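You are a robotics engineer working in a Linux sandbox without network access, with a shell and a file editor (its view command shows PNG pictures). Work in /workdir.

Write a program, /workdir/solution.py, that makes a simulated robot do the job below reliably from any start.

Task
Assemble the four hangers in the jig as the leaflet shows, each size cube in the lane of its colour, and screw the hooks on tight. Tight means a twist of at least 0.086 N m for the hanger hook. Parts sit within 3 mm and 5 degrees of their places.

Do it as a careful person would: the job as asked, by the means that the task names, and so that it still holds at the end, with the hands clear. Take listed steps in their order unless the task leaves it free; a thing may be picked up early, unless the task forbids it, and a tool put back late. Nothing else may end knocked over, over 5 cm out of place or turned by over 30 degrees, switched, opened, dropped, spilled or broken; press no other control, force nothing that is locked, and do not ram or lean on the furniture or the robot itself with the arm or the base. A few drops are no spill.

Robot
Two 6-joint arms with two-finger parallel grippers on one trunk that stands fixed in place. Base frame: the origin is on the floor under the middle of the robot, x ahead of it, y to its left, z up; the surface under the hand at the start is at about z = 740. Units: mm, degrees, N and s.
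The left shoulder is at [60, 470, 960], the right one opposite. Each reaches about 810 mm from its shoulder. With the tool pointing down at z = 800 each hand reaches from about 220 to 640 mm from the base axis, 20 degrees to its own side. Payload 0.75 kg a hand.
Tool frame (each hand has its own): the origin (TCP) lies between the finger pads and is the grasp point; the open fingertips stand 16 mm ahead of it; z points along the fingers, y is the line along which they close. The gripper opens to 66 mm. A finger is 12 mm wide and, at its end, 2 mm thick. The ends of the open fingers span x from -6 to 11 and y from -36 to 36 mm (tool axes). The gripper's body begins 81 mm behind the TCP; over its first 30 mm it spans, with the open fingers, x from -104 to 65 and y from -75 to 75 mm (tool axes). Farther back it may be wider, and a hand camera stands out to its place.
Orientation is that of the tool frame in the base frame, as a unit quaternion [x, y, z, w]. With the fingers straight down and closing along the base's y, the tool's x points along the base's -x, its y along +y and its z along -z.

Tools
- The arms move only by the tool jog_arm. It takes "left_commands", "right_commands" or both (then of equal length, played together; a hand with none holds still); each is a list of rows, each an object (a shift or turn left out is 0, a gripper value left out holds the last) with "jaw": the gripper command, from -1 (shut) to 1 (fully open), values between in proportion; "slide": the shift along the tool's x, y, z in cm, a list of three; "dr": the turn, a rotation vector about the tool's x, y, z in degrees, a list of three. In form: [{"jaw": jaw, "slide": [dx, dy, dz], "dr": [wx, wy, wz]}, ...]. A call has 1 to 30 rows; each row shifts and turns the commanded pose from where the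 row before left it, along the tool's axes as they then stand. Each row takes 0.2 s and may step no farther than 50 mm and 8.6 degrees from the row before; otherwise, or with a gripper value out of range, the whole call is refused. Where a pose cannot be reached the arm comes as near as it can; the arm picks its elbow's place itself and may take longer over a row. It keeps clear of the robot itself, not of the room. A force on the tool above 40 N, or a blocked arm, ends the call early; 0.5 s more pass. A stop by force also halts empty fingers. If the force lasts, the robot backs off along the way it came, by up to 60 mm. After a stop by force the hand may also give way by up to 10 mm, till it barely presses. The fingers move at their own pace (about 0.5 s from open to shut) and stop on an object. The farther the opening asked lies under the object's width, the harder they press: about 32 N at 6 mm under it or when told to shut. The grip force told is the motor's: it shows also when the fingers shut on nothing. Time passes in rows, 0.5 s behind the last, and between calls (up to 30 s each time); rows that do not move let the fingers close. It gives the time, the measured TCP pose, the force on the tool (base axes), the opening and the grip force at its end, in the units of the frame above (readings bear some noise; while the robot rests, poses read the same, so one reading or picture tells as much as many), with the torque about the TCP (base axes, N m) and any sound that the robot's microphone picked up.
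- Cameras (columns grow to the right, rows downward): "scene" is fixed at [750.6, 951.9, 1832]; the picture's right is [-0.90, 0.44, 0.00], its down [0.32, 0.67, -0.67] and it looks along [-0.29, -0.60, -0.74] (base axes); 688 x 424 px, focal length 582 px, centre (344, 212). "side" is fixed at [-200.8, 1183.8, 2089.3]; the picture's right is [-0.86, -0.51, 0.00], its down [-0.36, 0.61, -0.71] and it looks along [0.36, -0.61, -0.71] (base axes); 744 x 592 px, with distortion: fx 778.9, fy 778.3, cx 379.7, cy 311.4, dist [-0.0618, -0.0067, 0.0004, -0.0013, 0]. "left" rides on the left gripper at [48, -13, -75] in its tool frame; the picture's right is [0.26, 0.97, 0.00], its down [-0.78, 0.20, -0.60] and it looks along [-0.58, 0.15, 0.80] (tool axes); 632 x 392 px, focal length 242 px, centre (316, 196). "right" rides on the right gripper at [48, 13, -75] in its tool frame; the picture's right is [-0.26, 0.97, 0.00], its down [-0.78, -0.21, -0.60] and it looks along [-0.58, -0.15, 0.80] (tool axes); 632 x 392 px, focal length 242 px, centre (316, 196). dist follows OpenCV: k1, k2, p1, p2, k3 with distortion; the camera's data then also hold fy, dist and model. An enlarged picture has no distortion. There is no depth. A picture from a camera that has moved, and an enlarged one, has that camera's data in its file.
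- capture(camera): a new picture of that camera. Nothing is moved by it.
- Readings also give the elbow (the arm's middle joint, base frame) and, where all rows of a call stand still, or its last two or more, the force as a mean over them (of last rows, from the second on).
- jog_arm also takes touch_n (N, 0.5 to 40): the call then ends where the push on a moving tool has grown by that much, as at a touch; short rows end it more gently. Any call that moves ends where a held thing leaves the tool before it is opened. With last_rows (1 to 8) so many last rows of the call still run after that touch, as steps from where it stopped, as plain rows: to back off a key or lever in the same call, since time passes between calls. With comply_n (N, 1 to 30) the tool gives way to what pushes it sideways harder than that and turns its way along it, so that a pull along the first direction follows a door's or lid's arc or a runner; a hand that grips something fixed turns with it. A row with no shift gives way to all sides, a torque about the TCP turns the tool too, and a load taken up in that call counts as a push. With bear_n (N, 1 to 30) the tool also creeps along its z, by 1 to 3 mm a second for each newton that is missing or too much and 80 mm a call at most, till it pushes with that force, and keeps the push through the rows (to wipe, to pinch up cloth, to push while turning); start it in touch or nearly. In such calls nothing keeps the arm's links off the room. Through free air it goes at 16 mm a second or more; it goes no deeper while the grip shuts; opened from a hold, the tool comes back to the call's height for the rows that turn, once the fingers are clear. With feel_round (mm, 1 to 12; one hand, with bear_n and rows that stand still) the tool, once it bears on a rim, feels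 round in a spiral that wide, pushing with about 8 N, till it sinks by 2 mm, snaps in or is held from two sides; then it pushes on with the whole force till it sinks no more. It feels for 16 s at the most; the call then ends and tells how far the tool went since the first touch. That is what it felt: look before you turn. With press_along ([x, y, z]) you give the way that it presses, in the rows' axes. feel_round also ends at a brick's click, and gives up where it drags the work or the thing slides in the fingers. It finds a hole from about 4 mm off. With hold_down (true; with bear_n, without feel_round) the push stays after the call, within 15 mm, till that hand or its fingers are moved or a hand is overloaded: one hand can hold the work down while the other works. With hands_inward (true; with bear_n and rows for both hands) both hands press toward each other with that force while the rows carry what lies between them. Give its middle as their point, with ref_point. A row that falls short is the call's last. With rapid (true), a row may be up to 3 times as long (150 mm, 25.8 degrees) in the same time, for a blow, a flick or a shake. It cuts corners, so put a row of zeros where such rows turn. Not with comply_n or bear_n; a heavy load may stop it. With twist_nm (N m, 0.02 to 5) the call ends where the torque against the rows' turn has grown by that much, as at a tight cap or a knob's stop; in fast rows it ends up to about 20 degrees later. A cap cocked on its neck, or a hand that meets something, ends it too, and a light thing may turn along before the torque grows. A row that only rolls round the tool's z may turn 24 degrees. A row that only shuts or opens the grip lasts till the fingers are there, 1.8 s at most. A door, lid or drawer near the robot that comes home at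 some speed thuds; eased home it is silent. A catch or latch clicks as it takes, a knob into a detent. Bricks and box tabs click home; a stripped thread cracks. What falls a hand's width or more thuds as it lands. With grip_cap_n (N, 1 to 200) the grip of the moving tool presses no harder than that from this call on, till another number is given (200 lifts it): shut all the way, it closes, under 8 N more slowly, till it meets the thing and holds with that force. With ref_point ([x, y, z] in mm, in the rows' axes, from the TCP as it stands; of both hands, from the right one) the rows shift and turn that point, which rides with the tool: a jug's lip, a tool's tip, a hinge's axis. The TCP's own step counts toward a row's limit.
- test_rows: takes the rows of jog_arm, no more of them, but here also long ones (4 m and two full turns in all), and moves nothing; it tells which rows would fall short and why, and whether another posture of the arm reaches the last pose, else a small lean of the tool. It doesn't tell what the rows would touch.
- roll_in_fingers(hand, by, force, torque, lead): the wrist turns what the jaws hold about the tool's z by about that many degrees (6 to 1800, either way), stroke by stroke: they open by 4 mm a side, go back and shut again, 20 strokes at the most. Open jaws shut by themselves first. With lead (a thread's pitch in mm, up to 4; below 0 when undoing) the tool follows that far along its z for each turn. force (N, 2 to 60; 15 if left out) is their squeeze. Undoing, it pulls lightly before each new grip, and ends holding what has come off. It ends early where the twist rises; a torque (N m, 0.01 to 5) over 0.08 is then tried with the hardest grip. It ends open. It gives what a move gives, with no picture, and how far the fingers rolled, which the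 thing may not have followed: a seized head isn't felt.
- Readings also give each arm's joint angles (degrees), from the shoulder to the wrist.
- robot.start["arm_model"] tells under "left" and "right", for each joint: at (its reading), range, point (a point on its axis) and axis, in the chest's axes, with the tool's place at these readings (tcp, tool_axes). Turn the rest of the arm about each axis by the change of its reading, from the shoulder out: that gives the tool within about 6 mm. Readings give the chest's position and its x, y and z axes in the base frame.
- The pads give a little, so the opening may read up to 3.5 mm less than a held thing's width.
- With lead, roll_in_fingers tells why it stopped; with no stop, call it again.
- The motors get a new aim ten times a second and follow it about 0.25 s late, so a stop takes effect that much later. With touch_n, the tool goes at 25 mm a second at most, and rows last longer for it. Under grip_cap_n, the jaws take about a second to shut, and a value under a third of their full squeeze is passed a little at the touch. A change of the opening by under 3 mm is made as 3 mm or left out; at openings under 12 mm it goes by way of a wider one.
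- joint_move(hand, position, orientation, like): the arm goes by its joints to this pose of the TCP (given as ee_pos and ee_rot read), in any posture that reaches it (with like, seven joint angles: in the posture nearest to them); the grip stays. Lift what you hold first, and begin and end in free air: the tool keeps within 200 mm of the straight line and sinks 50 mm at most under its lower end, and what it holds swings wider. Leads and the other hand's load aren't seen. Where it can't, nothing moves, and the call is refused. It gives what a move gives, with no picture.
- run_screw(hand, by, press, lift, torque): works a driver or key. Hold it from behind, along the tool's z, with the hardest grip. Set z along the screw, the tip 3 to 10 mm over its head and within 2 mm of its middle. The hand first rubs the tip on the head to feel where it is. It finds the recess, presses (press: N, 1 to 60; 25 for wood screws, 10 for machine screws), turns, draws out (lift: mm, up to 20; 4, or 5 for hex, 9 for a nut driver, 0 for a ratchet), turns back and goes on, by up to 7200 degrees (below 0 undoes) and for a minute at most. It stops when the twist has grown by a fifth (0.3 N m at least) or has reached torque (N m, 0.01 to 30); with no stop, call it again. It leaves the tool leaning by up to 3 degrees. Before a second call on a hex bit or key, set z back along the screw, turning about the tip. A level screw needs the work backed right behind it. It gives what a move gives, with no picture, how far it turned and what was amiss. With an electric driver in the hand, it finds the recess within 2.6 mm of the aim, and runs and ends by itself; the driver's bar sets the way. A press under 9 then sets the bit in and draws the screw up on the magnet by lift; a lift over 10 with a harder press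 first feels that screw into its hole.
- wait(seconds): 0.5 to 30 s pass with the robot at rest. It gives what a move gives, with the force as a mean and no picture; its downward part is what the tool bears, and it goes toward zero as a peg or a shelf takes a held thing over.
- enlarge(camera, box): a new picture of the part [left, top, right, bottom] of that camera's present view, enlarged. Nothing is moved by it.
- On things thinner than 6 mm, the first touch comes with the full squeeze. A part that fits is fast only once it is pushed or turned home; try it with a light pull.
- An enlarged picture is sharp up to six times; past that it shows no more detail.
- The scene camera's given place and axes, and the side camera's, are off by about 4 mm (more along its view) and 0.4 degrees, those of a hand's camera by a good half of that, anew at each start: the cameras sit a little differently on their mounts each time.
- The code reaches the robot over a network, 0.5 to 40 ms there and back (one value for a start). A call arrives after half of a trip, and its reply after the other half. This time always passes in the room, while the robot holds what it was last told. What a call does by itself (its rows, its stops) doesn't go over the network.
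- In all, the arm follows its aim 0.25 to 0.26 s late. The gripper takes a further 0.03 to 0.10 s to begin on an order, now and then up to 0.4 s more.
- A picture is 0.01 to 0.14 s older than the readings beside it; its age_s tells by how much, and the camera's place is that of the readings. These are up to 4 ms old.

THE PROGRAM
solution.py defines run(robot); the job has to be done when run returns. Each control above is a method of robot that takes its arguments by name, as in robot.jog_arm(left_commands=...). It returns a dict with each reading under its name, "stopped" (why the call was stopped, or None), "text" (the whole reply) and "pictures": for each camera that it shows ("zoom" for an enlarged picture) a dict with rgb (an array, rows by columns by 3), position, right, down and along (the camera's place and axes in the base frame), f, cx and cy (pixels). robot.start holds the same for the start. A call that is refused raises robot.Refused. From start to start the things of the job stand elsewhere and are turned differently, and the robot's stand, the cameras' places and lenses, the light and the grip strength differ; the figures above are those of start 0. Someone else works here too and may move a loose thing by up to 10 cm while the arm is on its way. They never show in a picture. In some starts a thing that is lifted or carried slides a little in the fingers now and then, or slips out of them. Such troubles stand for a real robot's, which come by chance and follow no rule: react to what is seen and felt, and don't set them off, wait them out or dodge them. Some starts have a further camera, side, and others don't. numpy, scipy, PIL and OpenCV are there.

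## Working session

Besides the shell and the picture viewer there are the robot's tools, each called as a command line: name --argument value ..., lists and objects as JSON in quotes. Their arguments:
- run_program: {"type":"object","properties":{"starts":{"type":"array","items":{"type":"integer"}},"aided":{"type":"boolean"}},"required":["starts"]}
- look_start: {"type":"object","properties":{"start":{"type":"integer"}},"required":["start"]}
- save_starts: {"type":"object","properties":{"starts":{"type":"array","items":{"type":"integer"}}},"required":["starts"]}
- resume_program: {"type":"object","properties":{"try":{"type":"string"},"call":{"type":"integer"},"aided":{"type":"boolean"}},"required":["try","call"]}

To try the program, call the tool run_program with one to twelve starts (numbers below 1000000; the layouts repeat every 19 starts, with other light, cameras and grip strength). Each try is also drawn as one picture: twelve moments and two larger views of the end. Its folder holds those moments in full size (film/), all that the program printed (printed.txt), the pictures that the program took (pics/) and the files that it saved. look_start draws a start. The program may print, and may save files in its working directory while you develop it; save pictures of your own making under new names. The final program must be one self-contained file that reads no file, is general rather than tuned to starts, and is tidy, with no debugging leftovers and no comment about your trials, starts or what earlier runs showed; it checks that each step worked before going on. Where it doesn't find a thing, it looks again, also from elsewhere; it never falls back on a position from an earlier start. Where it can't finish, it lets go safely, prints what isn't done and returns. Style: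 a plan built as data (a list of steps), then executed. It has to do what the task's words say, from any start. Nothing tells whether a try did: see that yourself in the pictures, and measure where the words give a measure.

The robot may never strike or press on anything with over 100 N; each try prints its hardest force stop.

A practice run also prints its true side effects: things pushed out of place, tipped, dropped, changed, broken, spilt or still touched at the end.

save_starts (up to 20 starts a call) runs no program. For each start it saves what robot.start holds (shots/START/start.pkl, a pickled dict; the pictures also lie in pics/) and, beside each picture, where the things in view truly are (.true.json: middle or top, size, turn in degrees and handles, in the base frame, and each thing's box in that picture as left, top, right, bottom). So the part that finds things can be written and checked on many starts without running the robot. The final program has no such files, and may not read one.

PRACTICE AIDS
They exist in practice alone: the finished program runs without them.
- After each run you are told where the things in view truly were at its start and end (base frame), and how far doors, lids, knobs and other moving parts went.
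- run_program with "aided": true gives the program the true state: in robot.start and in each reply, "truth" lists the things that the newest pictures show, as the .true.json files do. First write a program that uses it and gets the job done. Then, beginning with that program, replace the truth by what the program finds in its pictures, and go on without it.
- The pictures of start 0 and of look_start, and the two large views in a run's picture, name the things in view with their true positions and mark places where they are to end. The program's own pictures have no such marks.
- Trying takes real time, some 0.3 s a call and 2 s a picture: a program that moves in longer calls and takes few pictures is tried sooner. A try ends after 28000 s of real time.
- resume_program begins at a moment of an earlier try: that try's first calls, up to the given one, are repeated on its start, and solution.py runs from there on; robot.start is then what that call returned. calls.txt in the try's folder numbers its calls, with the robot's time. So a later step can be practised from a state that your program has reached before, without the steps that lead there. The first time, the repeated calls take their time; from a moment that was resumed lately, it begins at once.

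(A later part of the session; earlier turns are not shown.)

```bash
cd /workdir; cat src/20_arm.py; cat src/40_calib.py
```

```text
# ---------------------------------------------------------------- the arms

class Arm:
    """One arm. Joint vectors are readings; poses are true ones, as far as the arm is calibrated."""

    JOINTS = [0, 1, 3, 4, 5, 6]
    KNEE, LEAST_WRIST = (14 * RAD, 154 * RAD), 5 * RAD
    SPARE = np.array([(3, -3), (3, -1.3), (10, -3), (3, -3), (7, -3), (3, -3)]) * RAD

    def __init__(self, robot, side):
        self.robot, self.side = robot, side
        model = robot.start['arm_model'][side]
        points = np.array(model['point'])[self.JOINTS]
        upper = points[2] - points[1]
        self.sense = model['axis'][0][2]
        self.shoulder = points[1] + np.round(robot.start['chest position'])
        self.upper = np.linalg.norm(upper)
        self.bend = math.atan2((rot_z(self.sense * model['at'][0] * RAD).T @ upper)[0], upper[2]) - model['at'][1] * RAD
        self.fore = np.linalg.norm(points[4] - points[2])
        self.fore_points = np.concatenate([ring(42, z, 8) for z in np.linspace(0, self.fore + 30, 12)])
        self.hand = np.linalg.norm(model['tcp'] - points[4])
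        self.range = (np.array(model['range'])[self.JOINTS] + (2, -2)) * RAD
        self.range[1, 1] += 1.8 * RAD
        self.range[2], self.range[4, 0] = self.KNEE, self.LEAST_WRIST
        self.limits = self.range + self.SPARE       # plans keep within these
        self.errors = np.zeros(15)      # of the joints' zeros (6), the shoulder's place (3), the camera's mount (6)
        self.note(robot.start)
        self.whole_view = robot.start['pictures'][side]
        self.mount = inv(self.links(self.q)[2]) @ camera_pose(self.whole_view)
        self.aim = self.q - self.slack(self.q)[0]       # what the motors were last told
        self.wish = self.q.copy()                       # where that was meant to bring the joints
        self.drift = np.zeros(6)
        self.load = self.grip = None                    # the part in the fingers, and how it was meant to be held
        self.source = None                              # the pose from which it was lifted, unless it was handed over
        self.slipped = False
        self.grasp = self.hold = np.eye(4)              # its pose in the tool frame: when it was taken, and now

    def links(self, q):
        """Elbow, wrist and tool pose of the ideal arm."""
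        base = rot_z(self.sense * q[0])
        elbow = self.shoulder + base @ rot_y(q[1] + self.bend)[:, 2] * self.upper
        fore = base @ rot_y(q[1] + q[2])
        wrist = elbow + fore[:, 2] * self.fore
        R = fore @ rot_z(self.sense * q[3]) @ rot_y(q[4]) @ rot_z(self.sense * q[5])
        return elbow, wrist, pose(R, wrist + R[:, 2] * self.hand)

    def tool(self, q, errors=None):
        errors = self.errors if errors is None else errors
        return shifted(self.links(q + errors[:6])[2], errors[6:9])

    @property
    def tcp(self):
        return self.tool(self.q)

    @property
    def lens(self):
        """The hand camera's pose in the tool frame."""
        return nudged(self.mount, self.errors[9:])

    def joints(self, T, limits=None):
        """The readings at which the tool truly has this pose, or None if they are beyond the limits."""
        low, high = (self.limits if limits is None else limits).T
        w = T[:3, 3] - T[:3, 2] * self.hand - self.shoulder - self.errors[6:9]
        c = (w @ w - self.upper ** 2 - self.fore ** 2) / (2 * self.upper * self.fore)
        if abs(c) > 1:
            return None
        knee, heading = math.acos(c), math.atan2(w[1], w[0])
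        lift = (math.atan2(math.hypot(w[0], w[1]), w[2])
                - math.atan2(self.fore * math.sin(knee), self.upper + self.fore * c))
        M = (rot_z(heading) @ rot_y(lift + knee)).T @ T[:3, :3]
        q = np.array([self.sense * heading, lift - self.bend, knee + self.bend,
                      self.sense * math.atan2(M[1, 2], M[0, 2]), math.acos(min(1.0, M[2, 2])),
                      self.sense * math.atan2(M[2, 1], -M[2, 0])]) - self.errors[:6]
        return q if np.all((q > low) & (q < high)) else None

    def posture(self, T):
        q = self.joints(T, self.range)
        if q is None:
            raise Trouble(f'the {self.side} arm does not reach')
        return q

    def bearing(self, point):
        return math.atan2(point[1] - self.shoulder[1], point[0] - self.shoulder[0])

    def slack(self, q):
        """How far the joints sag from their aim, and how far friction makes them trail it."""
        lever = math.sin(q[1] + self.bend) + 0.6 * math.sin(q[1] + q[2])
        return (np.array([0, lever, 0.35, 0, 0.1, 0]) * RAD,
                np.array([0.17, 0.25 + 0.52 * lever, 0.38, 0.05, 0.08, 0]) * RAD)

    def note(self, reply):
        """Takes in a reply. The rounded joint angles are sharpened with the tool's and the elbow's readings."""
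        read = {key[len(self.side) + 1:]: value for key, value in reply.items() if key.startswith(self.side)}
        rough = np.array(read['joint angles'])[self.JOINTS] * RAD
        axes = Rotation.from_quat(read['ee_rot']).as_matrix()

        def misfit(q):
            elbow, _, T = self.links(q)
            return np.r_[(q - rough) / (0.04 * RAD), (T[:3, 3] - read['ee_pos']) / 0.06,
                         (elbow - read['elbow']) / 0.15, rotvec(axes.T @ T[:3, :3]) / (0.05 * RAD)]

        self.q = rough - np.linalg.lstsq(slopes(misfit, rough), misfit(rough), rcond=None)[0]
        self.opening = read['finger_gap']
        self.force, self.moment = np.array(read['ft_force']), np.array(read['moment'])

    def rows(self, path):
        """Rows that take the joints along the path, with sag and friction allowed for."""
        rows = []
        for q in path:
            sag, friction = self.slack(q)
            aim = q - sag + friction * np.clip((q - self.wish) / (0.04 * RAD), -1, 1) - self.drift
            length, angle = gap(self.links(self.aim)[2], self.links(aim)[2])
            for step in np.linspace(self.aim, aim, 2 + int(max(length / 45, angle / (8 * RAD))))[1:]:
                move = inv(self.links(self.aim)[2]) @ self.links(step)[2]
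                rows.append({'slide': (move[:3, 3] / 10).tolist(), 'dr': (rotvec(move[:3, :3]) / RAD).tolist()})
                self.aim = step
            self.wish = np.array(q)
        return rows

    def play(self, rows, **options):
        for first in range(0, len(rows), 30):
            try:
                reply = self.robot.jog_arm(**{self.side + '_commands': rows[first:first + 30]}, **options)
                self.note(reply)
                fault = reply['stopped'] or 'out of reach' in reply['text'] and 'it fell short'
                if 'out of reach' in reply['text']: log('   SHORTFALL', [l for l in reply['text'].split('\n') if 'out of reach' in l], self.q / RAD)
            except self.robot.Refused as refusal:
                fault = str(refusal)
            if fault:
                self.aim, self.wish = self.q - self.slack(self.q)[0], self.q.copy()
                self.slipped |= 'left the tool' in fault
                raise Trouble(f'the {self.side} arm was stopped: {fault}')

    def follow(self, path, learn=0.0, rest=0):
        """Moves along the path. In free air, a share of the miss is learnt for the next move."""
        self.wish = self.q.copy()
        self.play(self.rows(path) + [{}] * rest)
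        self.drift += learn * (self.q - self.wish)

    def travel(self, path):
        self.drift[:] = 0
        self.follow(path, rest=2)

    def straight(self, start, goal, step=10.0):
        length, angle = gap(start, goal)
        return [self.posture(between(start, goal, share)) for share in eased(max(length / step, angle / (5 * RAD)))]

    def glide(self, goal, step=10.0, learn=0.0, rest=0):
        self.follow(self.straight(self.tcp, goal, step), learn, rest)

    def settle(self, goal, within=0.6, point=(0, 0, 0)):
        """Homes in on the goal, in free air, till a point of the tool frame is that near its place sideways."""
        for _ in range(4):
            self.glide(goal, learn=0.3)
            miss = apply(self.tcp, point) - apply(goal, point)
            if np.linalg.norm(miss[:2]) < within and abs(miss[2]) < 2 * within:
                break

    def spin(self, angles, **options):
        """Rolls the last joint alone, by one angle a row. Tells whether it got there without a stop."""
        reply = self.robot.jog_arm(**{self.side + '_commands': [{'dr': [0, 0, a / RAD]} for a in angles]}, **options)
        self.note(reply)
        self.aim[5] += self.sense * sum(angles)
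        if reply['stopped']:
            self.aim = self.q - self.slack(self.q)[0]
        return not reply['stopped']

    @property
    def twist(self):
        """The torque against a roll that does up a screw."""
        return -self.moment @ self.tcp[:3, 2]

    def jaws(self, opening, **options):
        self.play([{'jaw': float(np.clip(opening / 33 - 1, -1, 1))}], **options)

    def lifted(self, q, rise):
        """The joints for a hand that much higher, drawn in as far as the reach demands."""
        T = raised(self.tool(q), rise)
        inward = -rot_z(self.bearing(T[:3, 3] - T[:3, 2] * self.hand))[:, 0]
        options = (self.joints(shifted(T, back * inward)) for back in range(0, 200, 10))
        return next((option for option in options if option is not None), None)

    def strain(self, q):
        """How awkward a posture is: zero in mid range, growing towards the limits and the stretched arm."""
        room = np.minimum(q - self.limits[:, 0], self.limits[:, 1] - q) / RAD
        return float((np.maximum(1 - room / [10, 12, 24, 50, 20, 25], 0) ** 2).sum())

    def points(self, T, opening=None):
        """Points on the hand at pose T: as it is, with what it holds; or else empty and that far open."""
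        points = hand_points(round(self.opening if opening is None else opening))
        if opening is None and self.load:
            points = np.r_[points, apply(self.hold, part_points(self.load.kind))]
        return apply(T, points)

    def forearm(self, q):
        """A frame at the elbow, with its z towards the wrist."""
        elbow, wrist, _ = self.links(q + self.errors[:6])
        return pose(swing(UP, wrist - elbow), elbow + self.errors[6:9])

    def bulk(self, q):
        """Points on the forearm, the hand and what it holds."""
        return np.r_[apply(self.forearm(q), self.fore_points), self.points(self.tool(q))]

    def fingers(self, T):
        return fixture(T, *finger_pieces(self.opening + 1.5 * bool(self.load)))

    def body(self):
        """The forearm and the hand as they stand."""
        return [fixture(self.forearm(self.q), box((-42, 42), (-42, 42), (0, self.fore + 40))), self.fingers(self.tcp),
                fixture(self.tcp, *[box(*spans) for spans in HAND_BOXES])]

    def carried(self):
        return [Thing(self.load.kind, self.tcp @ self.hold)] if self.load else []

    def reset_aim(self):
        """Tells the motors their aim outright, which rows alone cannot. Only in free air."""
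        self.aim, self.drift = self.q - self.slack(self.q)[0], np.zeros(6)
        T = self.links(self.aim)[2]
        self.note(self.robot.joint_move(hand=self.side, position=T[:3, 3].tolist(),
                                        orientation=Rotation.from_matrix(T[:3, :3]).as_quat().tolist()))


# ---------------------------------------------------------------- calibration

ERROR_SPREAD = np.r_[np.full(6, 3 * RAD), 2, 2, 10, np.full(3, 2.5), np.full(3, 0.25 * RAD)]


@dataclass
class Sighting:
    """Where the jig stood before a hand's camera at some joint readings."""
    arm: Arm
    q: np.ndarray
    jig: np.ndarray
    whitening: np.ndarray

    def misfit(self, errors, jig):
        miss = inv(self.arm.tool(self.q, errors) @ nudged(self.arm.mount, errors[9:]) @ self.jig) @ jig
        return self.whitening @ np.r_[miss[:3, 3], rotvec(miss[:3, :3])]


def sighting(arm, view, jig, fit):
    floor = np.diag(np.r_[np.full(3, 0.3), np.full(3, 0.04 * RAD)] ** 2)
    whitening = np.linalg.cholesky(np.linalg.inv(np.linalg.inv(fit.weight) + floor)).T
    return Sighting(arm, arm.q.copy(), inv(view.pose) @ jig, whitening)


def adjust(sightings, jig):
    """Fits the arms' errors and the jig's place to the sightings. Gives the jig's pose and each sighting's misfit."""
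    arms = list(dict.fromkeys(s.arm for s in sightings))

    def unpack(x):
        return dict(zip(arms, x[3:].reshape(-1, 15) * ERROR_SPREAD)), flat_pose((x[0], x[1], FLOOR_Z), x[2] * RAD)

    def misfit(x):
        errors, T = unpack(x)
        return np.concatenate([s.misfit(errors[s.arm], T) for s in sightings] + [x[3:]])

    start = np.concatenate([jig[:2, 3], [yaw_of(jig) / RAD]] + [arm.errors / ERROR_SPREAD for arm in arms])
    result = least_squares(misfit, start, loss='soft_l1', f_scale=2.5, max_nfev=40)
    errors, jig = unpack(result.x)
    for arm in arms:
        arm.errors = errors[arm]
    return jig, np.linalg.norm(result.fun[:6 * len(sightings)].reshape(-1, 6), axis=1)


def viewpoints(arm, target, headings, slants, rolls, distances):
    """The postures from which the arm's camera sees the target, in the part of its picture that the fingers leave free.

    Angles are in degrees: headings count from the shoulder's bearing, slants from straight down."""
    for heading, slant, roll, distance in product(headings, slants, rolls, distances):
        R = rot_z(arm.bearing(target) + heading * RAD) @ rot_y(math.pi - slant * RAD) @ rot_z((roll + 90) * RAD)
        q = arm.joints(pose(R @ rot_x(-14 * RAD), target - distance * R[:, 2]) @ inv(arm.lens))
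        if q is not None:
            yield q
```

```bash
cd /workdir; cat src/70_hands.py
```

```text
# ---------------------------------------------------------------- handling

FORK, TIGHT = 5.0, 0.27         # the jaws' opening on a hook's wire; the twist to which hooks are done up


class Hands:
    """Takes, sets down and screws on parts."""

    def __init__(self, cell, eyes):
        self.cell, self.eyes = cell, eyes
        self.turns = dict.fromkeys(COLOURS, 0.0)        # by which each lane's hook has been screwed on

    def come_to(self, arm, T, opening, hover):
        self.cell.make_room(arm)
        arm.jaws(opening)
        self.cell.travel(arm, arm.posture(backed(T, hover)))

    def withdraw(self, arm, distance, way=backed):
        """Draws the hand back, or up, that far, or as far as the arm reaches."""
        ends = [way(arm.tcp, share * distance) for share in (1, 0.85, 0.7, 0.4, 0)]
        arm.glide(next((T for T in ends if arm.joints(T, arm.range) is not None), arm.tcp), rest=1)

    def let_go(self, arm):
        part = arm.load
        with suppress(Trouble):
            arm.glide(arm.tcp)
        arm.jaws(arm.grip.opening)
        arm.load = None
        self.withdraw(arm, HANDLING[part.kind].hover)

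    def give_up(self, arm):
        """Opens the hand where it is, and looks what has become of the part."""
        part = arm.load
        part.pose = arm.tcp @ arm.hold
        try:
            self.let_go(arm)
        finally:
            if not arm.load:
                self.eyes.lose(part)

    def approach(self, leg, part):
        """Brings the open hand astride the part, if that still is where and how the leg expects it. Gives the pose aimed at."""
        arm, grip, giver = leg.arm, leg.grip, self.cell.other(leg.arm)
        part.pose = leg.start
        self.come_to(arm, part.pose @ grip.pose, grip.opening, HANDLING[part.kind].hover)
        for doubt in (3, 1.2):
            turn = doubt * (0.5 if part.kind in ('bar', 'yoke') else 1.5)
            height, lean = (doubt, turn) if giver.load else (1, turn / 2) if part.astray else (0.7, 0.2)
            if not self.eyes.measure(arm, part, (doubt, doubt, height, lean, lean, turn)):
                self.withdraw(arm, 30)
                if not giver.load:
                    self.eyes.lose(part)
                raise Trouble(f'the {part.kind} was not where it had been')
            if gap(part.pose, leg.start)[1] > 45 * RAD:
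                self.withdraw(arm, 30)
                raise Trouble(f'the {part.kind} lies another way round')
            T = part.pose @ grip.pose
            if doubt > 2:
                arm.glide(backed(T, 14), learn=0.5, rest=1)
        arm.settle(T, 1.0, TIP)
        return T

    def take(self, leg, part):
        """Takes the part: from the other hand, or from where it lies, and then it is lifted."""
        arm, grip, giver = leg.arm, leg.grip, self.cell.other(leg.arm)
        T = self.approach(leg, part)
        arm.jaws(0)
        found = arm.opening
        if found < 1.2 or abs(found - grip.width + 1) > (2.2 if grip.fine else 4.5):
            arm.jaws(grip.opening)
            self.withdraw(arm, HANDLING[part.kind].hover)
            if not giver.load:
                self.eyes.lose(part)
            raise Trouble(f'the jaws shut to {found:.0f} mm, not on the {part.kind}')
        arm.load, arm.grip, arm.source, arm.slipped = part, grip, None if giver.load else part.pose, False
        arm.grasp = arm.hold = shifted(inv(grip.pose), arm.tcp[:3, :3].T @ (T[:3, 3] - arm.tcp[:3, 3]) * (1, 0, 1))
        if giver.load:
            self.let_go(giver)
            self.cell.park(giver)
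        else:
            arm.glide(raised(arm.tcp, leg.rise), rest=1)
        if self.check(arm) > HANDLING[part.kind].slide or grip.fine and arm.opening < grip.width - 3.2:
            raise Trouble(f'the {part.kind} has slid in the fingers')

    def check(self, arm):
        """Makes sure of the held part. Tells how far it has slid in the fingers."""
        part = arm.load
        if arm.opening < (7 if part.kind in ('yoke', 'cube') else 1.2) or arm.slipped:
            self.give_up(arm)
            raise Trouble(f'the {part.kind} slipped out of the fingers')
        self.eyes.check_hold(arm)
        return math.dist(apply(inv(arm.grasp), PADS), apply(inv(arm.hold), PADS))

    def miss(self, arm, goal):
        """Where the held part's leading point is, from where it is at the goal."""
        lead = HANDLING[arm.load.kind].lead
        return apply(arm.tcp @ arm.hold, lead) - apply(goal, lead)

    def lower(self, arm, goal, height):
        """Aims the held part that far above the goal; tells how far above it the part has got."""
        arm.glide(raised(goal, height) @ inv(arm.hold), step=6)
        return self.miss(arm, goal)[2]

    def touch(self, arm, goal, spot, depth):
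        """Brings the held part down at a spot, to that depth below its entry at most.

        Tells where it came down, and where it has slid to from there."""
        how, trial = HANDLING[arm.load.kind], shifted(goal, spot)
        arm.settle(raised(trial, how.entry + 3.5) @ inv(arm.hold), how.play, apply(arm.hold, how.lead))
        aimed = self.miss(arm, goal)
        self.lower(arm, trial, how.entry - depth)
        reached = self.miss(arm, goal) - how.entry * UP
        log('   peck', spot[:2], aimed[:2], reached, arm.force)
        return np.r_[aimed[:2], reached[2]], reached

    def thread(self, arm, goal):
        """Feels the held part onto a stud, by light touches at the likeliest spots. Gives the goal as felt, or None.

        A hook drops by little, so the height of the stud's tip is felt first, with a touch on either side of its middle."""
        how, hook = HANDLING[arm.load.kind], arm.load.kind == 'hook'
        ahead = unit((goal[:3, 3] - (arm.tcp @ arm.lens)[:3, 3]) * (1, 1, 0))
        spots = area((-4, -4), (4.1, 4.1), 0.25)
        prior = (1 + (spots @ ahead / 1.5) ** 2 + (spots @ np.cross(UP, ahead) / 1.1) ** 2) ** -1.5

        def fitting(offsets):
            return np.exp(-(np.linalg.norm(offsets[..., :2], axis=-1) / (1.3 * how.play)) ** 4)

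        def touch(spot, depth):
            if touches:
                arm.glide(raised(arm.tcp, max(rim, touches[-1][2]) + 4.5 - touches[-1][2]))
            touches.extend(self.touch(arm, goal, spot, depth))
            return max(rim, touches[-1][2])

        touches, rim, chances = [], -2.5 if hook else -1.2, fitting(spots[:, None] - spots)
        for side in (-1, 1) if hook else ():
            rim = touch(4 * side * self.cell.jig.pose[:3, 1], 3)
        for _ in range(6):
            odds = prior * np.prod([0.4 + fitting(spots - old) if old[2] < rim - 1.9 else 1 - 0.75 * fitting(spots - old)
                                    for old in touches], axis=0)
            rim = touch(spots[np.argmax(chances @ odds)], 4.7 - rim)
            if touches[-1][2] < rim - 1.9:
                return shifted(goal, touches[-1] * (1, 1, 0) + hook * (rim + THREAD) * UP)
        return None

    def sink(self, arm, goal, floor=-7):
        """Lowers the held part step by step, till it rests on something. Tells how far above the goal it has got."""
        height, stalls, free = self.miss(arm, goal)[2], 0, max(arm.force[2], 0)
        while stalls < 3 and height > floor:
            before, target = height, max(height - 9, min(height - 4, max(floor - 1.5, -3))) - 2 * stalls
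            height = self.lower(arm, goal, target)
            if height < 12 or height > target + 3:
                log('   down', round(target, 1), self.miss(arm, goal), arm.force)
            push = arm.force[2] - free
            if height < 1.5 and (height > target + 1.8 or push > 8) or height > target + 6 and push > 2.5:
                break
            stalls += before - height < 2
        return height

    def seated(self, arm, goal):
        """Lowers the held part, and tells whether it comes to rest at the goal."""
        height = self.sink(arm, goal)
        if height > 2.6:
            self.lower(arm, goal, height)
            self.check(arm)
            height = self.miss(arm, goal)[2]
            log('   SHORT', self.miss(arm, goal))
        return -(2.5 if arm.load.kind == 'hook' else 7) < height < 2.6

    def wiggle_in(self, arm, goal):
        """Works a yoke down its stud, to and fro, so that its ends find their slots. Tells whether it got to the goal.

        An end that catches tilts the yoke, so later tries lean it either way."""
        rim, phases = BLOCK_TOP - BAR_TOP, np.linspace(0, 4 * math.pi, 21)[1:]
        self.sink(arm, goal, rim + 5)
        for pitch, size in ((0, 1), (1.5, 1.3), (-1.5, 1.3), (0, 2), (3, 1.5), (-3, 1.5)):
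            leaning = goal @ pose(p=46 * UP) @ pose(rot_x(pitch * RAD)) @ pose(p=-46 * UP)
            top = max(self.miss(arm, goal)[2], rim + 3)
            if self.miss(arm, goal)[2] < rim:
                arm.glide(raised(leaning, top + 2) @ inv(arm.hold), step=6)
            arm.follow([arm.posture(leaning @ pose(rot_z(size * RAD * math.sin(1.5 * t)), (0, 2 * size * math.sin(t), height)) @ inv(arm.hold))
                        for t, height in zip(phases, np.linspace(top, top - 10, len(phases)))], rest=1)
            log('   wiggle', pitch, size, self.miss(arm, goal))
            if self.seated(arm, goal):
                return True
        return False

    def slot_in(self, arm, goal):
        """Lowers a bar into the jig's slots, while the other hand watches. Tells whether it got to the goal."""
        jig = self.cell.jig
        place = inv(jig.pose) @ goal

        def end_heights():
            return apply(inv(jig.pose @ place) @ arm.tcp @ arm.hold, [(0, -125, 0), (0, 125, 0)])[:, 2]

        for _ in range(3):
            self.check(arm)
            arm.glide(raised(arm.tcp, BLOCK_TOP + 12 - end_heights().min()), rest=2)
            self.eyes.watch(arm)
            arm.settle(raised(jig.pose @ place, BLOCK_TOP + 6) @ inv(arm.hold), 0.8, arm.hold[:3, 3])
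            self.lower(arm, jig.pose @ place, BLOCK_TOP - 9)
            self.eyes.watch(arm)
            near, far = end_heights()
            log('   half', near, far)
            if max(near, far) > BLOCK_TOP - 4.2:
                log('   STUCK')
                place = place @ pose(p=(0, 1.2 * np.sign(near - far), 0))
            elif self.seated(arm, jig.pose @ place):
                return True
        return False

    def mount(self, arm, goal, hanger):
        """Sets the held part down at the goal: a bar in its slots, anything else on the stud of the hanger."""
        part, how = arm.load, HANDLING[arm.load.kind]
        self.cell.travel(arm, arm.posture(raised(goal, how.entry + HEADROOM) @ inv(arm.hold)))
        for _ in range(3 if hanger else 1):
            if self.stud_on(arm, goal, hanger) if hanger else self.slot_in(arm, goal):
                part.pose = goal
                self.let_go(arm)
                return
            self.lift_clear(arm, goal)
        raise Trouble(f'the {part.kind} does not go into its place')

    def stud_on(self, arm, goal, hanger):
        """Lowers the held part over the hanger's stud. Tells whether it got to the goal."""
        kind = arm.load.kind
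        self.check(arm)
        goal = shifted(goal, self.eyes.measure_stud(arm, hanger))
        arm.glide(raised(goal, HANDLING[kind].entry + 8) @ inv(arm.hold), learn=0.5, rest=1)
        self.check(arm)
        goal = self.thread(arm, goal)
        return goal is not None and (self.wiggle_in if kind == 'yoke' else self.seated)(arm, goal)

    def lift_clear(self, arm, goal):
        """Lifts the held part straight up, off the stud or out of the slots."""
        rise = HANDLING[arm.load.kind].entry + HEADROOM - self.miss(arm, goal)[2]
        self.withdraw(arm, max(rise, 0), raised)

    def set_down(self, arm, goal):
        """Sets the held part down at the goal, or on whatever stops it above there."""
        part = arm.load
        if np.linalg.norm(self.miss(arm, goal)[:2]) > 20 or gap(arm.tcp @ arm.hold, goal)[1] > 30 * RAD:
            self.cell.travel(arm, arm.posture(raised(goal, LIFT + HEADROOM) @ inv(arm.hold)))
            self.check(arm)
        arm.settle(raised(goal, np.clip(self.miss(arm, goal)[2], 5, 18)) @ inv(arm.hold))
        if self.sink(arm, goal) > 2.6:
            self.check(arm)
            goal = arm.tcp @ arm.hold
        part.pose = goal
        self.let_go(arm)

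    def hold_out(self, arm, goal):
        """Holds the part out for the other hand."""
        self.cell.travel(arm, arm.posture(goal @ arm.grip.pose))
        self.check(arm)
        arm.load.pose = arm.tcp @ arm.hold

    def put_back(self, arm):
        """Sets the held part down where it was taken from, or else on free ground; a hook never on its peg."""
        part, cell = arm.load, self.cell
        cell.make_room(arm)
        arm.play([{}])
        self.check(arm)
        part.pose = arm.tcp @ arm.hold
        back = arm.source is not None and (part.kind != 'hook' or part.astray)
        if back and np.linalg.norm(part.place[:2] - arm.source[:2, 3]) < 20:
            return self.set_down(arm, arm.source)
        if cell.scenery(part).clearance(apply(part.pose, part_points(part.kind)), 8) < 7:
            self.withdraw(arm, cell.way_out(part), raised)
        held, room = Grip(inv(arm.hold), arm.grip.width, arm.grip.opening), cell.scenery(part)
        for goals in ([arm.source] * back, [T @ A for T in resting_places(cell, part) for A in HANDLING[part.kind].alike]):
            goal = grip_cost(arm, held, goals, LIFT + HEADROOM, HANDLING[part.kind].hover, room, part.pose)[1]
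            if goal is not None:
                part.astray |= goal is not arm.source
                return self.set_down(arm, goal)
        raise Trouble(f'there is no place to put the {part.kind}')

    def put_down(self, arm):
        """Lowers the held part onto whatever lies under it, and leaves it there."""
        T = arm.tcp @ arm.hold
        with suppress(Trouble):
            self.sink(arm, raised(T, TABLE_Z - apply(T, part_points(arm.load.kind))[:, 2].min()))
        self.give_up(arm)

    def swing_jig(self, arm, pivot, angle):
        """Slides the jig round a pivot, holding it by the end that is nearer to the arm."""
        jig = self.cell.jig
        end = np.sign(apply(inv(jig.pose), arm.shoulder)[1])
        goal, room = turned_about(jig.pose, pivot, angle), self.cell.scenery(jig)

        def cost(G):
            return abs(G[0, 3]) / 100 + sum(reach_cost(arm, T @ G, backed(T @ G, 50)) + squeeze_cost(room, T @ G, 46, 50)
                                            for T in (jig.pose, goal))

        T = jig.pose @ min((astride((x, 119 * end, 16), hand_axes(heading, tilt), 4) for x in (-70, 0, 70)
                            for heading in (0, math.pi) for tilt in degrees(0, 40, 10)), key=cost)
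        self.come_to(arm, T, 46, 50)
        arm.glide(backed(T, 12), learn=0.5)
        arm.settle(T, 0.7, TIP)
        arm.jaws(0)
        log('   jig grip', arm.opening)
        start = arm.tcp
        try:
            arm.follow([arm.posture(turned_about(start, pivot, share * angle)) for share in eased(12)], rest=2)
            self.cell.move_jig(arm.tcp @ inv(start) @ jig.pose)
        finally:
            arm.glide(arm.tcp)
            arm.jaws(46)
            self.withdraw(arm, 50)

    def roll(self, arm, angle, **options):
        """Rolls the last joint alone. Tells whether it got there unhindered."""
        count = math.ceil(abs(angle) / (20 * RAD))
        return arm.spin([angle / count] * count, **options)

    def sunk(self, lane):
        return min(self.turns[lane] * PITCH, THREAD)

    def fork(self, arm, hook, least=-math.pi / 2):
        """Brings the open hand over the hook's loop. Gives heading, tilt and a roll above the least one; None if no hook is there."""
        top = apply(hook.pose, (0, 0, LOOP_TOP - 1))
        cost, heading, tilt = fork_stance(arm, top, self.cell.scenery(hook))
        if cost == math.inf:
            raise Trouble('there is no room to turn the hook')

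        def roll_at_wire():
            wire = hand_axes(heading, tilt).T @ hook.pose[:3, 0]
            return least + (math.atan2(wire[1], wire[0]) - least) % math.pi

        self.come_to(arm, fork_pose(top, heading, tilt, roll_at_wire()), 40, 35)
        log('   fork', round(cost, 2), round(heading / RAD), round(tilt / RAD), round(roll_at_wire() / RAD))
        return (heading, tilt, roll_at_wire()) if self.eyes.measure(arm, hook, (1, 1, 0.7, 1.5, 1.5, 8)) else None

    def note_turn(self, arm, hook, lane, angle):
        """Takes note that the hook has been screwed on by an angle, up to where the fork stands."""
        seat = raised(hook.pose, self.sunk(lane))
        self.turns[lane] += angle / (2 * math.pi)
        hook.pose = flat_pose(seat[:3, 3] - self.sunk(lane) * UP, math.atan2(-arm.tcp[0, 1], arm.tcp[1, 1]))

    def screw(self, arm, hook, lane):
        """Spins the hook down, half a turn at a stroke, with the fingers as a fork on its loop, and pulls it tight.

        Tells whether the hook was there."""
        if not (stance := self.fork(arm, hook)):
            return False
        (heading, tilt, roll), twist = stance, 0.0
        for stroke in range(26):
            if stroke % 4 == 0:
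                arm.settle(fork_pose(hook.place + (LOOP_TOP - 0.4) * UP, heading, tilt, roll), 1.0, TIP)
            arm.jaws(FORK)
            start = arm.q[5]
            free = self.roll(arm, math.pi / 2 - roll, twist_nm=0.12)
            twist = arm.twist
            if not free or stroke > 12:
                log('   stroke', stroke, free, round(arm.q[5] / RAD), round(twist, 2), arm.opening, arm.force)
            if not free or twist > 0.12:
                twist = self.tighten(arm)
            roll += (arm.q[5] - start) * arm.sense
            self.note_turn(arm, hook, lane, (arm.q[5] - start) * arm.sense)
            arm.jaws(66)
            if twist > TIGHT:
                break
            if roll > math.pi / 2 - 0.1:
                self.roll(arm, -math.pi)
                roll -= math.pi
        self.withdraw(arm, 35)
        log('   turns', self.turns[lane], 'twist', twist)
        if twist <= TIGHT or self.sunk(lane) < 0.85 * THREAD:
            raise Trouble('the hook does not get tight' if twist <= TIGHT else 'the hook sticks before it is down')
        return True

    def slacken(self, arm, hook, lane):
        """Undoes the hook by an eighth of a turn, which frees the cube under it."""
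        if stance := self.fork(arm, hook, -math.pi / 4):
            arm.settle(fork_pose(hook.place + (LOOP_TOP - 0.4) * UP, *stance), 1.0, TIP)
            arm.jaws(FORK)
            arm.spin([-9 * RAD] * 5)
            self.note_turn(arm, hook, lane, -45 * RAD)
            arm.jaws(66)
            self.withdraw(arm, 35)

    def square(self, cube, angle):
        """Turns a cube on its stud to that angle from its ideal pose, by a pinch from the side."""
        arm, T = side_pinch(self.cell.arms, cube.pose @ pose(rot_z(angle)), self.cell.scenery(cube))
        self.come_to(arm, T @ pose(p=-60 * UP), 27, 0)
        seen = Thing('cube', cube.pose, cube.colour)
        self.eyes.measure(arm, seen, (1.5, 1.5, 0.7, 0.3, 0.3, 6), cube)
        T = shifted(T, seen.place - cube.place)
        arm.glide(T @ pose(p=-16 * UP), learn=0.5, rest=1)
        arm.settle(T, 0.8, TIP)
        arm.jaws(0)
        log('   pinch', arm.side, T[:3, 2], arm.opening)
        arm.jaws(27)
        arm.glide(T @ pose(p=-60 * UP), rest=1)

    def tighten(self, arm):
        """Turns on in small steps for as long as the twist keeps rising. Gives the twist that was reached."""
        for step in range(7):
            arm.spin([7 * RAD, 0, 0])
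            log('     tighten', round(arm.q[5] / RAD), round(arm.twist, 2), arm.opening)
            if arm.twist > TIGHT or step > 2 and arm.twist < 0.1:
                break
        return arm.twist
```

```bash
cd /workdir; cat src/80_job.py; cat dev/lib.py; cat dev/full.py
```

```text
# ---------------------------------------------------------------- the job

class Job:
    """The things that the steps of the plan do."""

    HEIGHTS = {'bar': 0, 'yoke': BAR_TOP, 'cube': YOKE_TOP + 8, 'hook': CUBE_TOP}

    def __init__(self, robot):
        self.cell = Cell(robot)
        self.eyes = Eyes(self.cell)
        self.hands = Hands(self.cell, self.eyes)

    def place(self, kind, colour):
        return self.cell.jig.pose @ pose(p=(LANES[colour], 0, self.HEIGHTS[kind]))

    def goals(self, kind, colour):
        return [self.place(kind, colour) @ A for A in (spins(24) if kind == 'hook' else HANDLING[kind].alike)]

    def far_first(self, arm):
        return sorted(COLOURS, key=lambda colour: -np.linalg.norm(self.place('bar', colour)[:3, 3] - arm.shoulder))

    def loose(self, kind, colour):
        return [part for part in self.cell.loose() if part.kind == kind and part.colour in ('', colour)]

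    def bring_jig_in_reach(self):
        """Turns the jig a little, if the right arm cannot work well in its far lane."""
        arm, jig = self.cell.right, self.cell.jig
        pivot = apply(jig.pose, (0, -77 * np.sign(apply(inv(jig.pose), arm.shoulder)[1]), 0))
        turned = wrap(yaw_of(jig.pose) - self.cell.jig_yaw)
        costs = {angle: far_lane_cost(arm, turned_about(jig.pose, pivot, angle)) + abs(angle) / (12 * RAD) + 0.8 * (angle != 0)
                 for angle in np.array([0, -8, 8, -12, 12, -16, 16, -19, 19]) * RAD if not angle or abs(turned + angle) < 20 * RAD}
        angle = min(costs, key=costs.get)
        log('jig costs', np.array(list(costs.values())))
        if angle:
            self.hands.swing_jig(arm, pivot, angle)
            self.eyes.measure_jig()

    def stops(self, part, colour):
        """Places where the part can change grip on its way."""
        stops = [(T, 'ground') for T in resting_places(self.cell, part)] if part.kind in ('cube', 'hook') else [
            (T, 'air') for T in meeting_places()]
        if part.kind == 'bar':
            stops += [(self.place('bar', other), 'slot') for other in COLOURS if other != colour and not self.cell.hangers[other]]
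        return stops

    def choose(self, kind, colour):
        """The part to bring next, and its first leg. One that is held or lies astray goes first, unless it is buried."""
        cell, goals = self.cell, self.goals(kind, colour)
        parts = self.loose(kind, colour)
        for part in parts:
            part.pose = cell.rested(part)
        held = [part for part in parts if any(arm.load is part for arm in cell.arms)]
        free = [part for part in parts if not cell.buried(part)]
        for group in [held] if held else [[part for part in free if part.astray], free, parts]:
            legs = [(first_leg(cell, part, goals), part) for part in group]
            if not any(leg and leg.cost < 4 for leg, _ in legs):
                legs = [(first_leg(cell, part, goals, self.stops(part, colour)), part) for part in group]
            if any(leg for leg, _ in legs):
                return min((pair for pair in legs if pair[0]), key=lambda pair: pair[0].cost)
        for part in [part for part in parts if part.astray and not held][:1]:
            self.eyes.lose(part)
        raise Trouble(f'no grip takes the {kind} to its place')

    def seat(self, part, colour):
        """If the part sits in its place in that lane, its ideal pose there; else None."""
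        goals = [raised(T, THREAD * (part.kind == 'hook')) for T in self.goals(part.kind, colour)]
        goal = min(goals, key=lambda T: gap(T, part.pose)[1])
        distance, angle = gap(goal, part.pose)
        return goal if distance < 6 and angle < HANDLING[part.kind].skew * RAD else None

    def carry(self, leg, part, hanger):
        """Does one leg, and looks whether the part has stayed where it was left."""
        self.hands.take(leg, part)
        if leg.end == 'air':
            return self.hands.hold_out(leg.arm, leg.goal)
        if leg.end == 'ground':
            self.hands.set_down(leg.arm, leg.goal)
            there = self.eyes.measure(leg.arm, part, (1.5, 1.5, 1.5, 1.5, 1.5, 2 if leg.grip.fine else 8))
        else:
            self.hands.mount(leg.arm, leg.goal, hanger)
            part.pose = raised(part.pose, THREAD * (part.kind == 'hook'))
            there = self.eyes.stays(leg.arm, part, hanger)
        if not there:
            log('   NOT THERE')
            self.eyes.lose(part)

    def fit(self, kind, colour):
        """Brings a part of that kind to its place on the hanger in the lane of that colour."""
        cell, hanger = self.cell, self.cell.hangers[colour]
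        for _ in range(7):
            for part in self.loose(kind, colour):
                if (seat := self.seat(part, colour)) is not None:
                    part.pose, part.astray, hanger[kind] = seat, False, part
            if kind in hanger:
                return
            if not self.loose(kind, colour):
                if not self.eyes.seek(kind, colour, cell.jig.place):
                    raise Missing(f'no loose {kind} is to be seen')
                continue
            leg, part = self.choose(kind, colour)
            log(f'{kind} {colour}: {leg.arm.side} from {leg.start[:3, 3]} to {leg.goal[:3, 3]} {leg.end} tilt', round(math.acos(-(leg.start @ leg.grip.pose)[2, 2]) / RAD), round(math.acos(-(leg.goal @ leg.grip.pose)[2, 2]) / RAD), 'cost', round(leg.cost, 2), '' if leg.grip.fine else f'ROUGH {apply(leg.grip.pose, TIP)} {leg.grip.width}')
            self.carry(leg, part, hanger)
        raise Trouble(f'the {kind} does not stay in its place')

    def tighten(self, colour):
        """Screws the hook of that lane on tight, with the cube square under it. A hook that has come off is set on again."""
        arm, hanger, lead = self.cell.right, self.cell.hangers[colour], 0.0
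        self.fit('hook', colour)
        for tries_left in reversed(range(4)):
            if not self.hands.screw(arm, hanger['hook'], colour):
                self.eyes.lose(hanger.pop('hook'))
                raise Trouble('the hook was not on its stud')
            skew = self.eyes.skew(arm, hanger['cube'])
            if abs(skew) < (3 if tries_left > 1 else 4) * RAD:
                return
            if tries_left:
                lead = np.clip(lead - 0.7 * skew, -6 * RAD, 6 * RAD) * (tries_left < 3)
                self.hands.slacken(arm, hanger['hook'], colour)
                self.hands.square(hanger['cube'], lead)
        raise Trouble('the cube does not stay square')

    def free_hands(self):
        for arm, release in product(self.cell.arms, (self.hands.put_back, self.hands.put_back, self.hands.put_down)):
            if arm.load:
                try:
                    release(arm)
                except Trouble as trouble:
                    print(f'trouble: {trouble}')
                    log('TROUBLE freeing', trouble)

    def recover(self):
        """After trouble, sets down what is still held and makes sure of the jig."""
        self.free_hands()
        if self.cell.unknown not in self.cell.things:
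            self.eyes.measure_jig()

    def park(self):
        self.free_hands()
        for arm in sorted(self.cell.arms, key=lambda arm: abs(arm.tcp[1, 3])):
            self.cell.park(arm)


# ---------------------------------------------------------------- the plan

ATTEMPTS = 7


@dataclass
class Step:
    what: str
    act: Callable
    lane: str = ''      # the colour of the hanger that it works on; without one, all later steps depend on it


def preparation(job):
    return [Step('find the jig and calibrate the arms on it', job.cell.calibrate),
            Step('find the parts', job.eyes.survey),
            Step('bring the jig within reach', job.bring_jig_in_reach)]


def assembly(job):
    """The steps of the leaflet: all bars, all yokes, all size cubes, then the hooks. Each arm works towards itself."""
    steps = []
    for kind, arm in (('bar', job.cell.left), ('yoke', job.cell.right), ('cube', job.cell.left), ('hook', job.cell.right)):
        for colour in job.far_first(arm):
            steps.append(Step(f'fit the {kind} in the {colour} lane', partial(job.fit, kind, colour), colour))
            if kind == 'hook':
                steps.append(Step(f'screw the hook tight in the {colour} lane', partial(job.tighten, colour), colour))
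    return steps


def attempt(job, act, recover=True):
    """Tries something till it works, and tells whether it did."""
    for count in range(ATTEMPTS):
        try:
            if count and recover:
                job.recover()
            act()
            return True
        except (Trouble, job.cell.robot.Refused, ValueError) as trouble:
            print(f'trouble: {trouble}')
            log('TROUBLE', trouble); trouble_hook(job, trouble, count)
        except Missing as trouble:
            print(f'trouble: {trouble}')
            break
    return False


def execute(job, steps):
    """Does the steps in order, but for those that depend on one that failed. Gives the steps that are not done."""
    undone = []
    for step in steps:
        if any(failed.lane in ('', step.lane) for failed in undone):
            undone.append(step)
        elif not attempt(job, step.act):
            undone.append(step)
            attempt(job, job.free_hands, recover=False)
    return undone


def run(robot):
    job = Job(robot)
    undone = [step.what for step in execute(job, preparation(job))]
    undone += ['assemble the hangers'] if undone else [step.what for step in execute(job, assembly(job))]
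    if not attempt(job, job.park, recover=False):
        undone.append('clear the hands away')
    print('\n'.join(f'not done: {what}' for what in undone) or 'done: four hangers assembled, hooks tight')
import glob,pickle,json,sys,time,os
from PIL import Image
for _f in sorted(glob.glob('/workdir/src/*.py')): exec(compile(open(_f).read(),_f,'exec'))
np.set_printoptions(precision=2,suppress=True,linewidth=180)
def loadpic(p):
    c=json.load(open(p[:-4]+'.json'));c['rgb']=np.array(Image.open(p).convert('RGB'));return c
def overlay(view,items,scale=1,gamma=1):
    im=cv2.resize((255*(view.rgb[...,::-1]/255)**gamma).astype(np.uint8),None,fx=scale,fy=scale,interpolation=cv2.INTER_CUBIC)
    for it in items:
        pieces,T=it[:2];col=it[2] if len(it)>2 else (255,0,255)
        P,n,o=outline(view,pieces,T,5/scale);P=P[~Obstacles([view.fingers]).hide(view.eye,apply(T,P))]
        for p in view.project(apply(T,P)): cv2.circle(im,tuple(np.round((p+.5)*scale-.5).astype(int)),0 if scale<2 else 1,col,-1)
    return im
def sheet(ims,out,cols=3):
    ims=list(ims);h=max(i.shape[0] for i in ims);w=max(i.shape[1] for i in ims)
    S=np.zeros((h*((len(ims)+cols-1)//cols),w*cols,3),np.uint8)
    for k,i in enumerate(ims): S[k//cols*h:k//cols*h+i.shape[0],k%cols*w:k%cols*w+i.shape[1]]=i
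    cv2.imwrite(out,S)
def view_of(s):
    return View(dict(rgb=s['rgb'],f=s['f'],cx=s['c'][0],cy=s['c'][1]),s['pose'],Thing('f',s['tcp'],pieces=finger_pieces(s['opening']+(1.5 if 1<s['opening']<17 else 0))))
def shots(run): return pickle.load(open(f'/workdir/runs/{run}/shots.pkl','rb'))
def rectify(v,T,xs,ys,res=.5):
    X,Y=np.meshgrid(np.arange(*xs,res),np.arange(*ys,res));P=apply(T,np.stack([X,Y,0*X],-1))
    im=sample(v.rgb,v.project(P));im[v.depth(P)<10]=0;return im[::-1,:,::-1].astype(np.uint8).copy()
def ticks(im,xs,ys,res,step=10):
    H=im.shape[0]
    for x in range(int(math.ceil(xs[0]/step))*step,int(xs[1]),step):
        for y in range(int(math.ceil(ys[0]/step))*step,int(ys[1]),step):
            p=(int(round((x-xs[0])/res)),H-1-int(round((y-ys[0])/res)));cv2.circle(im,p,1,(255,0,255) if x%50 or y%50 else (255,255,0),-1)
            if x%50==0 and y%50==0: cv2.putText(im,f'{x},{y}',(p[0]+2,p[1]-2),0,.35,(255,0,0),1)
    return im
def shape_fit(sets,make,p0,names=None,spread=(3,1,3,3,4,3),rounds=3,show=True):
    """sets: list of (list of sights, H) ; make(p)->pieces. Joint fit of shape parameters and one nudge per set."""
    p=np.array(p0,float)
    for it in range(rounds):
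        rowsA=[];rowsb=[];xs=[];info=[]
        for k,(sights,H) in enumerate(sets):
            pcs=[q.moved(H) for q in make(p)];f=track(sights,pcs,spread);xs.append(f.nudge);info.append(f)
            for s in sights:
                v=s.view;T=nudged(s.pose,f.nudge)
                P,n,pa=outline(v,pcs,T,3);ok=~Obstacles([v.fingers,*s.screens]).hide(v.eye,apply(T,P));P,n,pa=P[ok],n[ok],pa[ok]
                if len(P)<5: continue
                px=v.project(apply(T,P));per=v.f/v.depth(apply(T,P))
                off,st=steps_across(v,px,n,pa,np.maximum(.6*per,2.5));j=np.argmax(st*np.exp(-.5*(off/np.maximum(.3*per,1)[:,None])**2),1)
                off=off[np.arange(len(j)),j];st=st[np.arange(len(j)),j]
                J=slopes(lambda y:(v.project(apply(nudged(s.pose,y),P))*n).sum(1),f.nudge)
                Jp=np.zeros((len(P),len(p)))
                for a in range(len(p)):
                    q=p.copy();q[a]+=.1;P2,n2,pa2=outline(v,[u.moved(H) for u in make(q)],T,.7);px2=v.project(apply(T,P2))
                    d=np.linalg.norm(px[:,None]-px2[None],axis=2)+100*(n@n2.T<.8)+100*(pa[:,None]!=pa2[None]);m=d.argmin(1)
                    Jp[:,a]=((px2[m]-px)*n).sum(1)/.1*(d.min(1)<8)
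                w=np.sqrt(st/(1+(off/np.maximum(.15*per,.7))**2))/.7
                A=np.zeros((len(P),len(p)+6*len(sets)));A[:,:len(p)]=Jp;A[:,len(p)+6*k:len(p)+6*k+6]=J
                rowsA.append(A*w[:,None]);rowsb.append(off*w)
        sp=np.r_[np.ones(len(p)),np.tile(np.array(spread)*[1,1,1,RAD,RAD,RAD],len(sets))]/2
        A=np.vstack(rowsA+[np.diag(1/sp)]);b=np.r_[np.concatenate(rowsb),np.r_[p0-p,-np.concatenate(xs)]/sp]
        d=np.linalg.lstsq(A,b,rcond=None)[0];p=p+d[:len(p)];sd=np.sqrt(np.diag(np.linalg.inv(A.T@A)))[:len(p)]*2
        if show: print(it,p,'+-',sd,'rms',np.sqrt(np.mean((b-A@d)**2)).round(2))
    for f in info: print('   ',f.nudge[:3],f.nudge[3:]/RAD,round(f.share,2))
    return p,info
def held_set(ss):
    return [Sight(view_of(s),s['tcp']@pose(p=(2.5,0,11))) for s in ss],inv(pose(p=(2.5,0,11)))@ss[0]['hold']
def fits(run):
    out={}
    with open(f'/workdir/runs/{run}/fits.pkl','rb') as f:
        while True:
            try: r=pickle.load(f)
            except EOFError: return out
            r['run']=run;out[r['n']]=r
def unfold(r):
    P=lambda ps:[Piece(*p) for p in ps];S=[]
    for s in r['sights']:
        v=View(dict(rgb=cv2.imread(f"/workdir/runs/{r['run']}/fit_{s['file']}"),f=s['f'],cx=s['c'][0],cy=s['c'][1]),s['cam'],Thing('f',s['fingers'][0],pieces=P(s['fingers'][1])))
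        S.append((LabelSight if s['label'] else Sight)(v,s['pose'],[Thing(k,T,pieces=p and P(p)) for k,T,p in s['screens']]))
    return S,P(r['pieces']),r['spread']
def draw(s,pcs,x,text='',before=True):
    v=s.view;im=v.rgb[...,::-1].astype(np.uint8).copy()
    for y,col in ((0*x,(255,200,0)),(x,(255,0,255)))[0 if before else 1:]:
        T=nudged(s.pose,y);P=apply(T,outline(v,pcs,T,5)[0])
        if len(P):
            for p in v.project(P[~Obstacles([v.fingers,*s.screens]).hide(v.eye,P)]): cv2.circle(im,tuple(np.round(p).astype(int)),1,col,-1)
    cv2.putText(im,text,(4,385),0,.6,(0,255,255),2);return im
def show(run,ns,out='/tmp/s.png',cols=3,most=2,redo=False):
    F=fits(run);ims=[]
    for n in ns:
        r=F[n];S,pcs,sp=unfold(r);x,sh=r['nudge'],r['share']
        if redo: f=track(S,pcs,sp);x,sh=f.nudge,f.share
        ims+=[draw(s,pcs,x,f"{n} {r['who']} {sh:.2f}") for s in [s for s in S if type(s)==Sight][:most]]
    sheet(ims,out,cols)
def load_ck(path):
    import types
    m=types.ModuleType('<run_path>');m.__dict__.update(globals());sys.modules['<run_path>']=m
    class U(pickle.Unpickler):
        def persistent_load(s,p): return None
    (job,done),n,start=U(open('/workdir/runs/'+path,'rb')).load()
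    if job.cell.bench: job.cell.bench.pieces=SHAPES['bench']
    return job
def scouts(run):
    out=[]
    with open(f'/workdir/runs/{run}/scouts.pkl','rb') as f:
        while True:
            try: r=pickle.load(f)
            except EOFError: return out
            v=View(dict(rgb=r['rgb'],f=r['f'],cx=r['c'][0],cy=r['c'][1]),r['pose'],Thing('f',r['tcp'],pieces=finger_pieces(r['opening'])));v.call=r['call'];out.append(v)
log=lambda *a:print(*a)
def kabsch(a,b):
    ca,cb=a.mean(0),b.mean(0);U,_,V=np.linalg.svd((b-cb).T@(a-ca));R=U@np.diag([1,1,np.linalg.det(U@V)])@V;return pose(R,cb-R@ca)
def kind_of(pcs): return {7:'bar',15:'yoke',3:'cube',11:'hook'}.get(len(pcs))
def carries(run):
    F=fits(run);out=[];last=None
    for n,r in F.items():
        if r['who'] in('<genexpr>','check_hold','<listcomp>') and len(r['pieces']) in (7,15,3,11) and r['spread'][1]==.7:
            if last and last['call']==r['call']: continue
            if not last or any(F[k]['who']=='measure' for k in range(last['n'],n)): out.append([])
            out[-1].append(r);last=r
    return out
def hold_of(r):
    S,pcs,_=unfold(r);k=kind_of(pcs);tcp=S[0].view.fingers.pose
    return k,S,tcp,inv(tcp)@S[0].pose@kabsch(np.concatenate([p.corners for p in SHAPES[k]]),np.concatenate([p.corners for p in pcs])),pcs[0].paint
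# dev: whole pipeline with checkpoints; INJECT = {kind: share of the carry at which the jaws open}
STATE={}
import builtins
def print(*a,**k):
    if k or not str(a[0]).startswith('trouble'): builtins.print(*a,**k)
def short(step):
    w=step.what.split()
    return {'find':'calibrate' if w[2]=='jig' else 'survey','bring':'jig'}.get(w[0]) or ('screw' if w[0]=='screw' else w[2])+'_'+step.lane
def upgrade(job):
    C=job.cell
    if not hasattr(C,'jig_yaw'): C.jig_yaw=yaw_of(C.jig.pose)
    if not hasattr(job.hands,'turns'): job.hands.turns=dict.fromkeys(COLOURS,0.)
    for A in C.arms:
        if not hasattr(A,'range'): A.range=A.limits-A.SPARE
        if not hasattr(A,'grip'): A.grip=A.source=None
def trouble_hook(job,e,count):
    import traceback
    robot=ROBOT[0]
    if not isinstance(e,Trouble): log('ERROR',traceback.format_exc())
    scene(robot,min(job.cell.arms,key=lambda A:A.tcp[2,3]).tcp[:3,3]-30*UP,3)
    checkpoint(f"{STATE['name']}_t{count}",(job,STATE['done']),robot)
def injector(job,plan):
    import random
    C=job.cell;travel=Cell.travel;rnd=random.Random(int(ROBOT[0].n)+len(plan))
    def bad(self,arm,goal):
        key=STATE['name']
        if arm.load and key in plan:
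            share=plan.pop(key);path=self.route(arm,goal);arm.wish=arm.q.copy();arm.drift[:]=0
            rows=arm.rows(path[:max(1,int(len(path)*share))]);rows[-1]=dict(rows[-1],jaw=arm.grip.opening/33-1)
            try: arm.play(rows+[{}]*2)
            except Trouble as e: pass
            arm.slipped=True;log('DROPPED',arm.load.kind,(arm.tcp@arm.hold)[:3,3]);raise Trouble('injected drop')
        travel(self,arm,goal)
    Cell.travel=bad
def run(robot):
    if RESUME:
        (job,done),robot=restore(RESUME,robot);ROBOT[0]=robot;upgrade(job)
    else: robot=ROBOT[0]=Counting(robot);job=Job(robot);done=[]
    stop,*drops=STOP.split(',');STATE['done']=done
    if drops==['random']:
        import random
        r=random.Random(int(robot.start['pictures']['left']['rgb'].sum()))
        plan={f'{k}_{r.choice(COLOURS)}':r.uniform(.2,1) for k in HANDLING};log('plan',plan);injector(job,plan);drops=[]
    if drops: injector(job,{d.split('=')[0]:float(d.split('=')[1]) for d in drops})
    failed=set();first=RESUME and '_t' in RESUME.split('/')[-1]
    for stage in(preparation,assembly):
        for step in stage(job):
            name=STATE['name']=short(step)
            if name in done or step.lane in failed: continue
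            if stop and name.startswith(stop): return
            if first: first=False;attempt(job,job.recover,False)
            if execute(job,[step]):
                print('FAILED',name);log('FAILED',name);failed.add(step.lane)
                if not step.lane or drops: return
                continue
            done.append(name);checkpoint(name,(job,done),robot)
    attempt(job,job.park,False)
    verdict(job);scene(robot,job.cell.jig.place+60*UP,4)
    import resource
    print('END t',robot.t,'failed',failed,'MB',resource.getrusage(0).ru_maxrss//1024)
```

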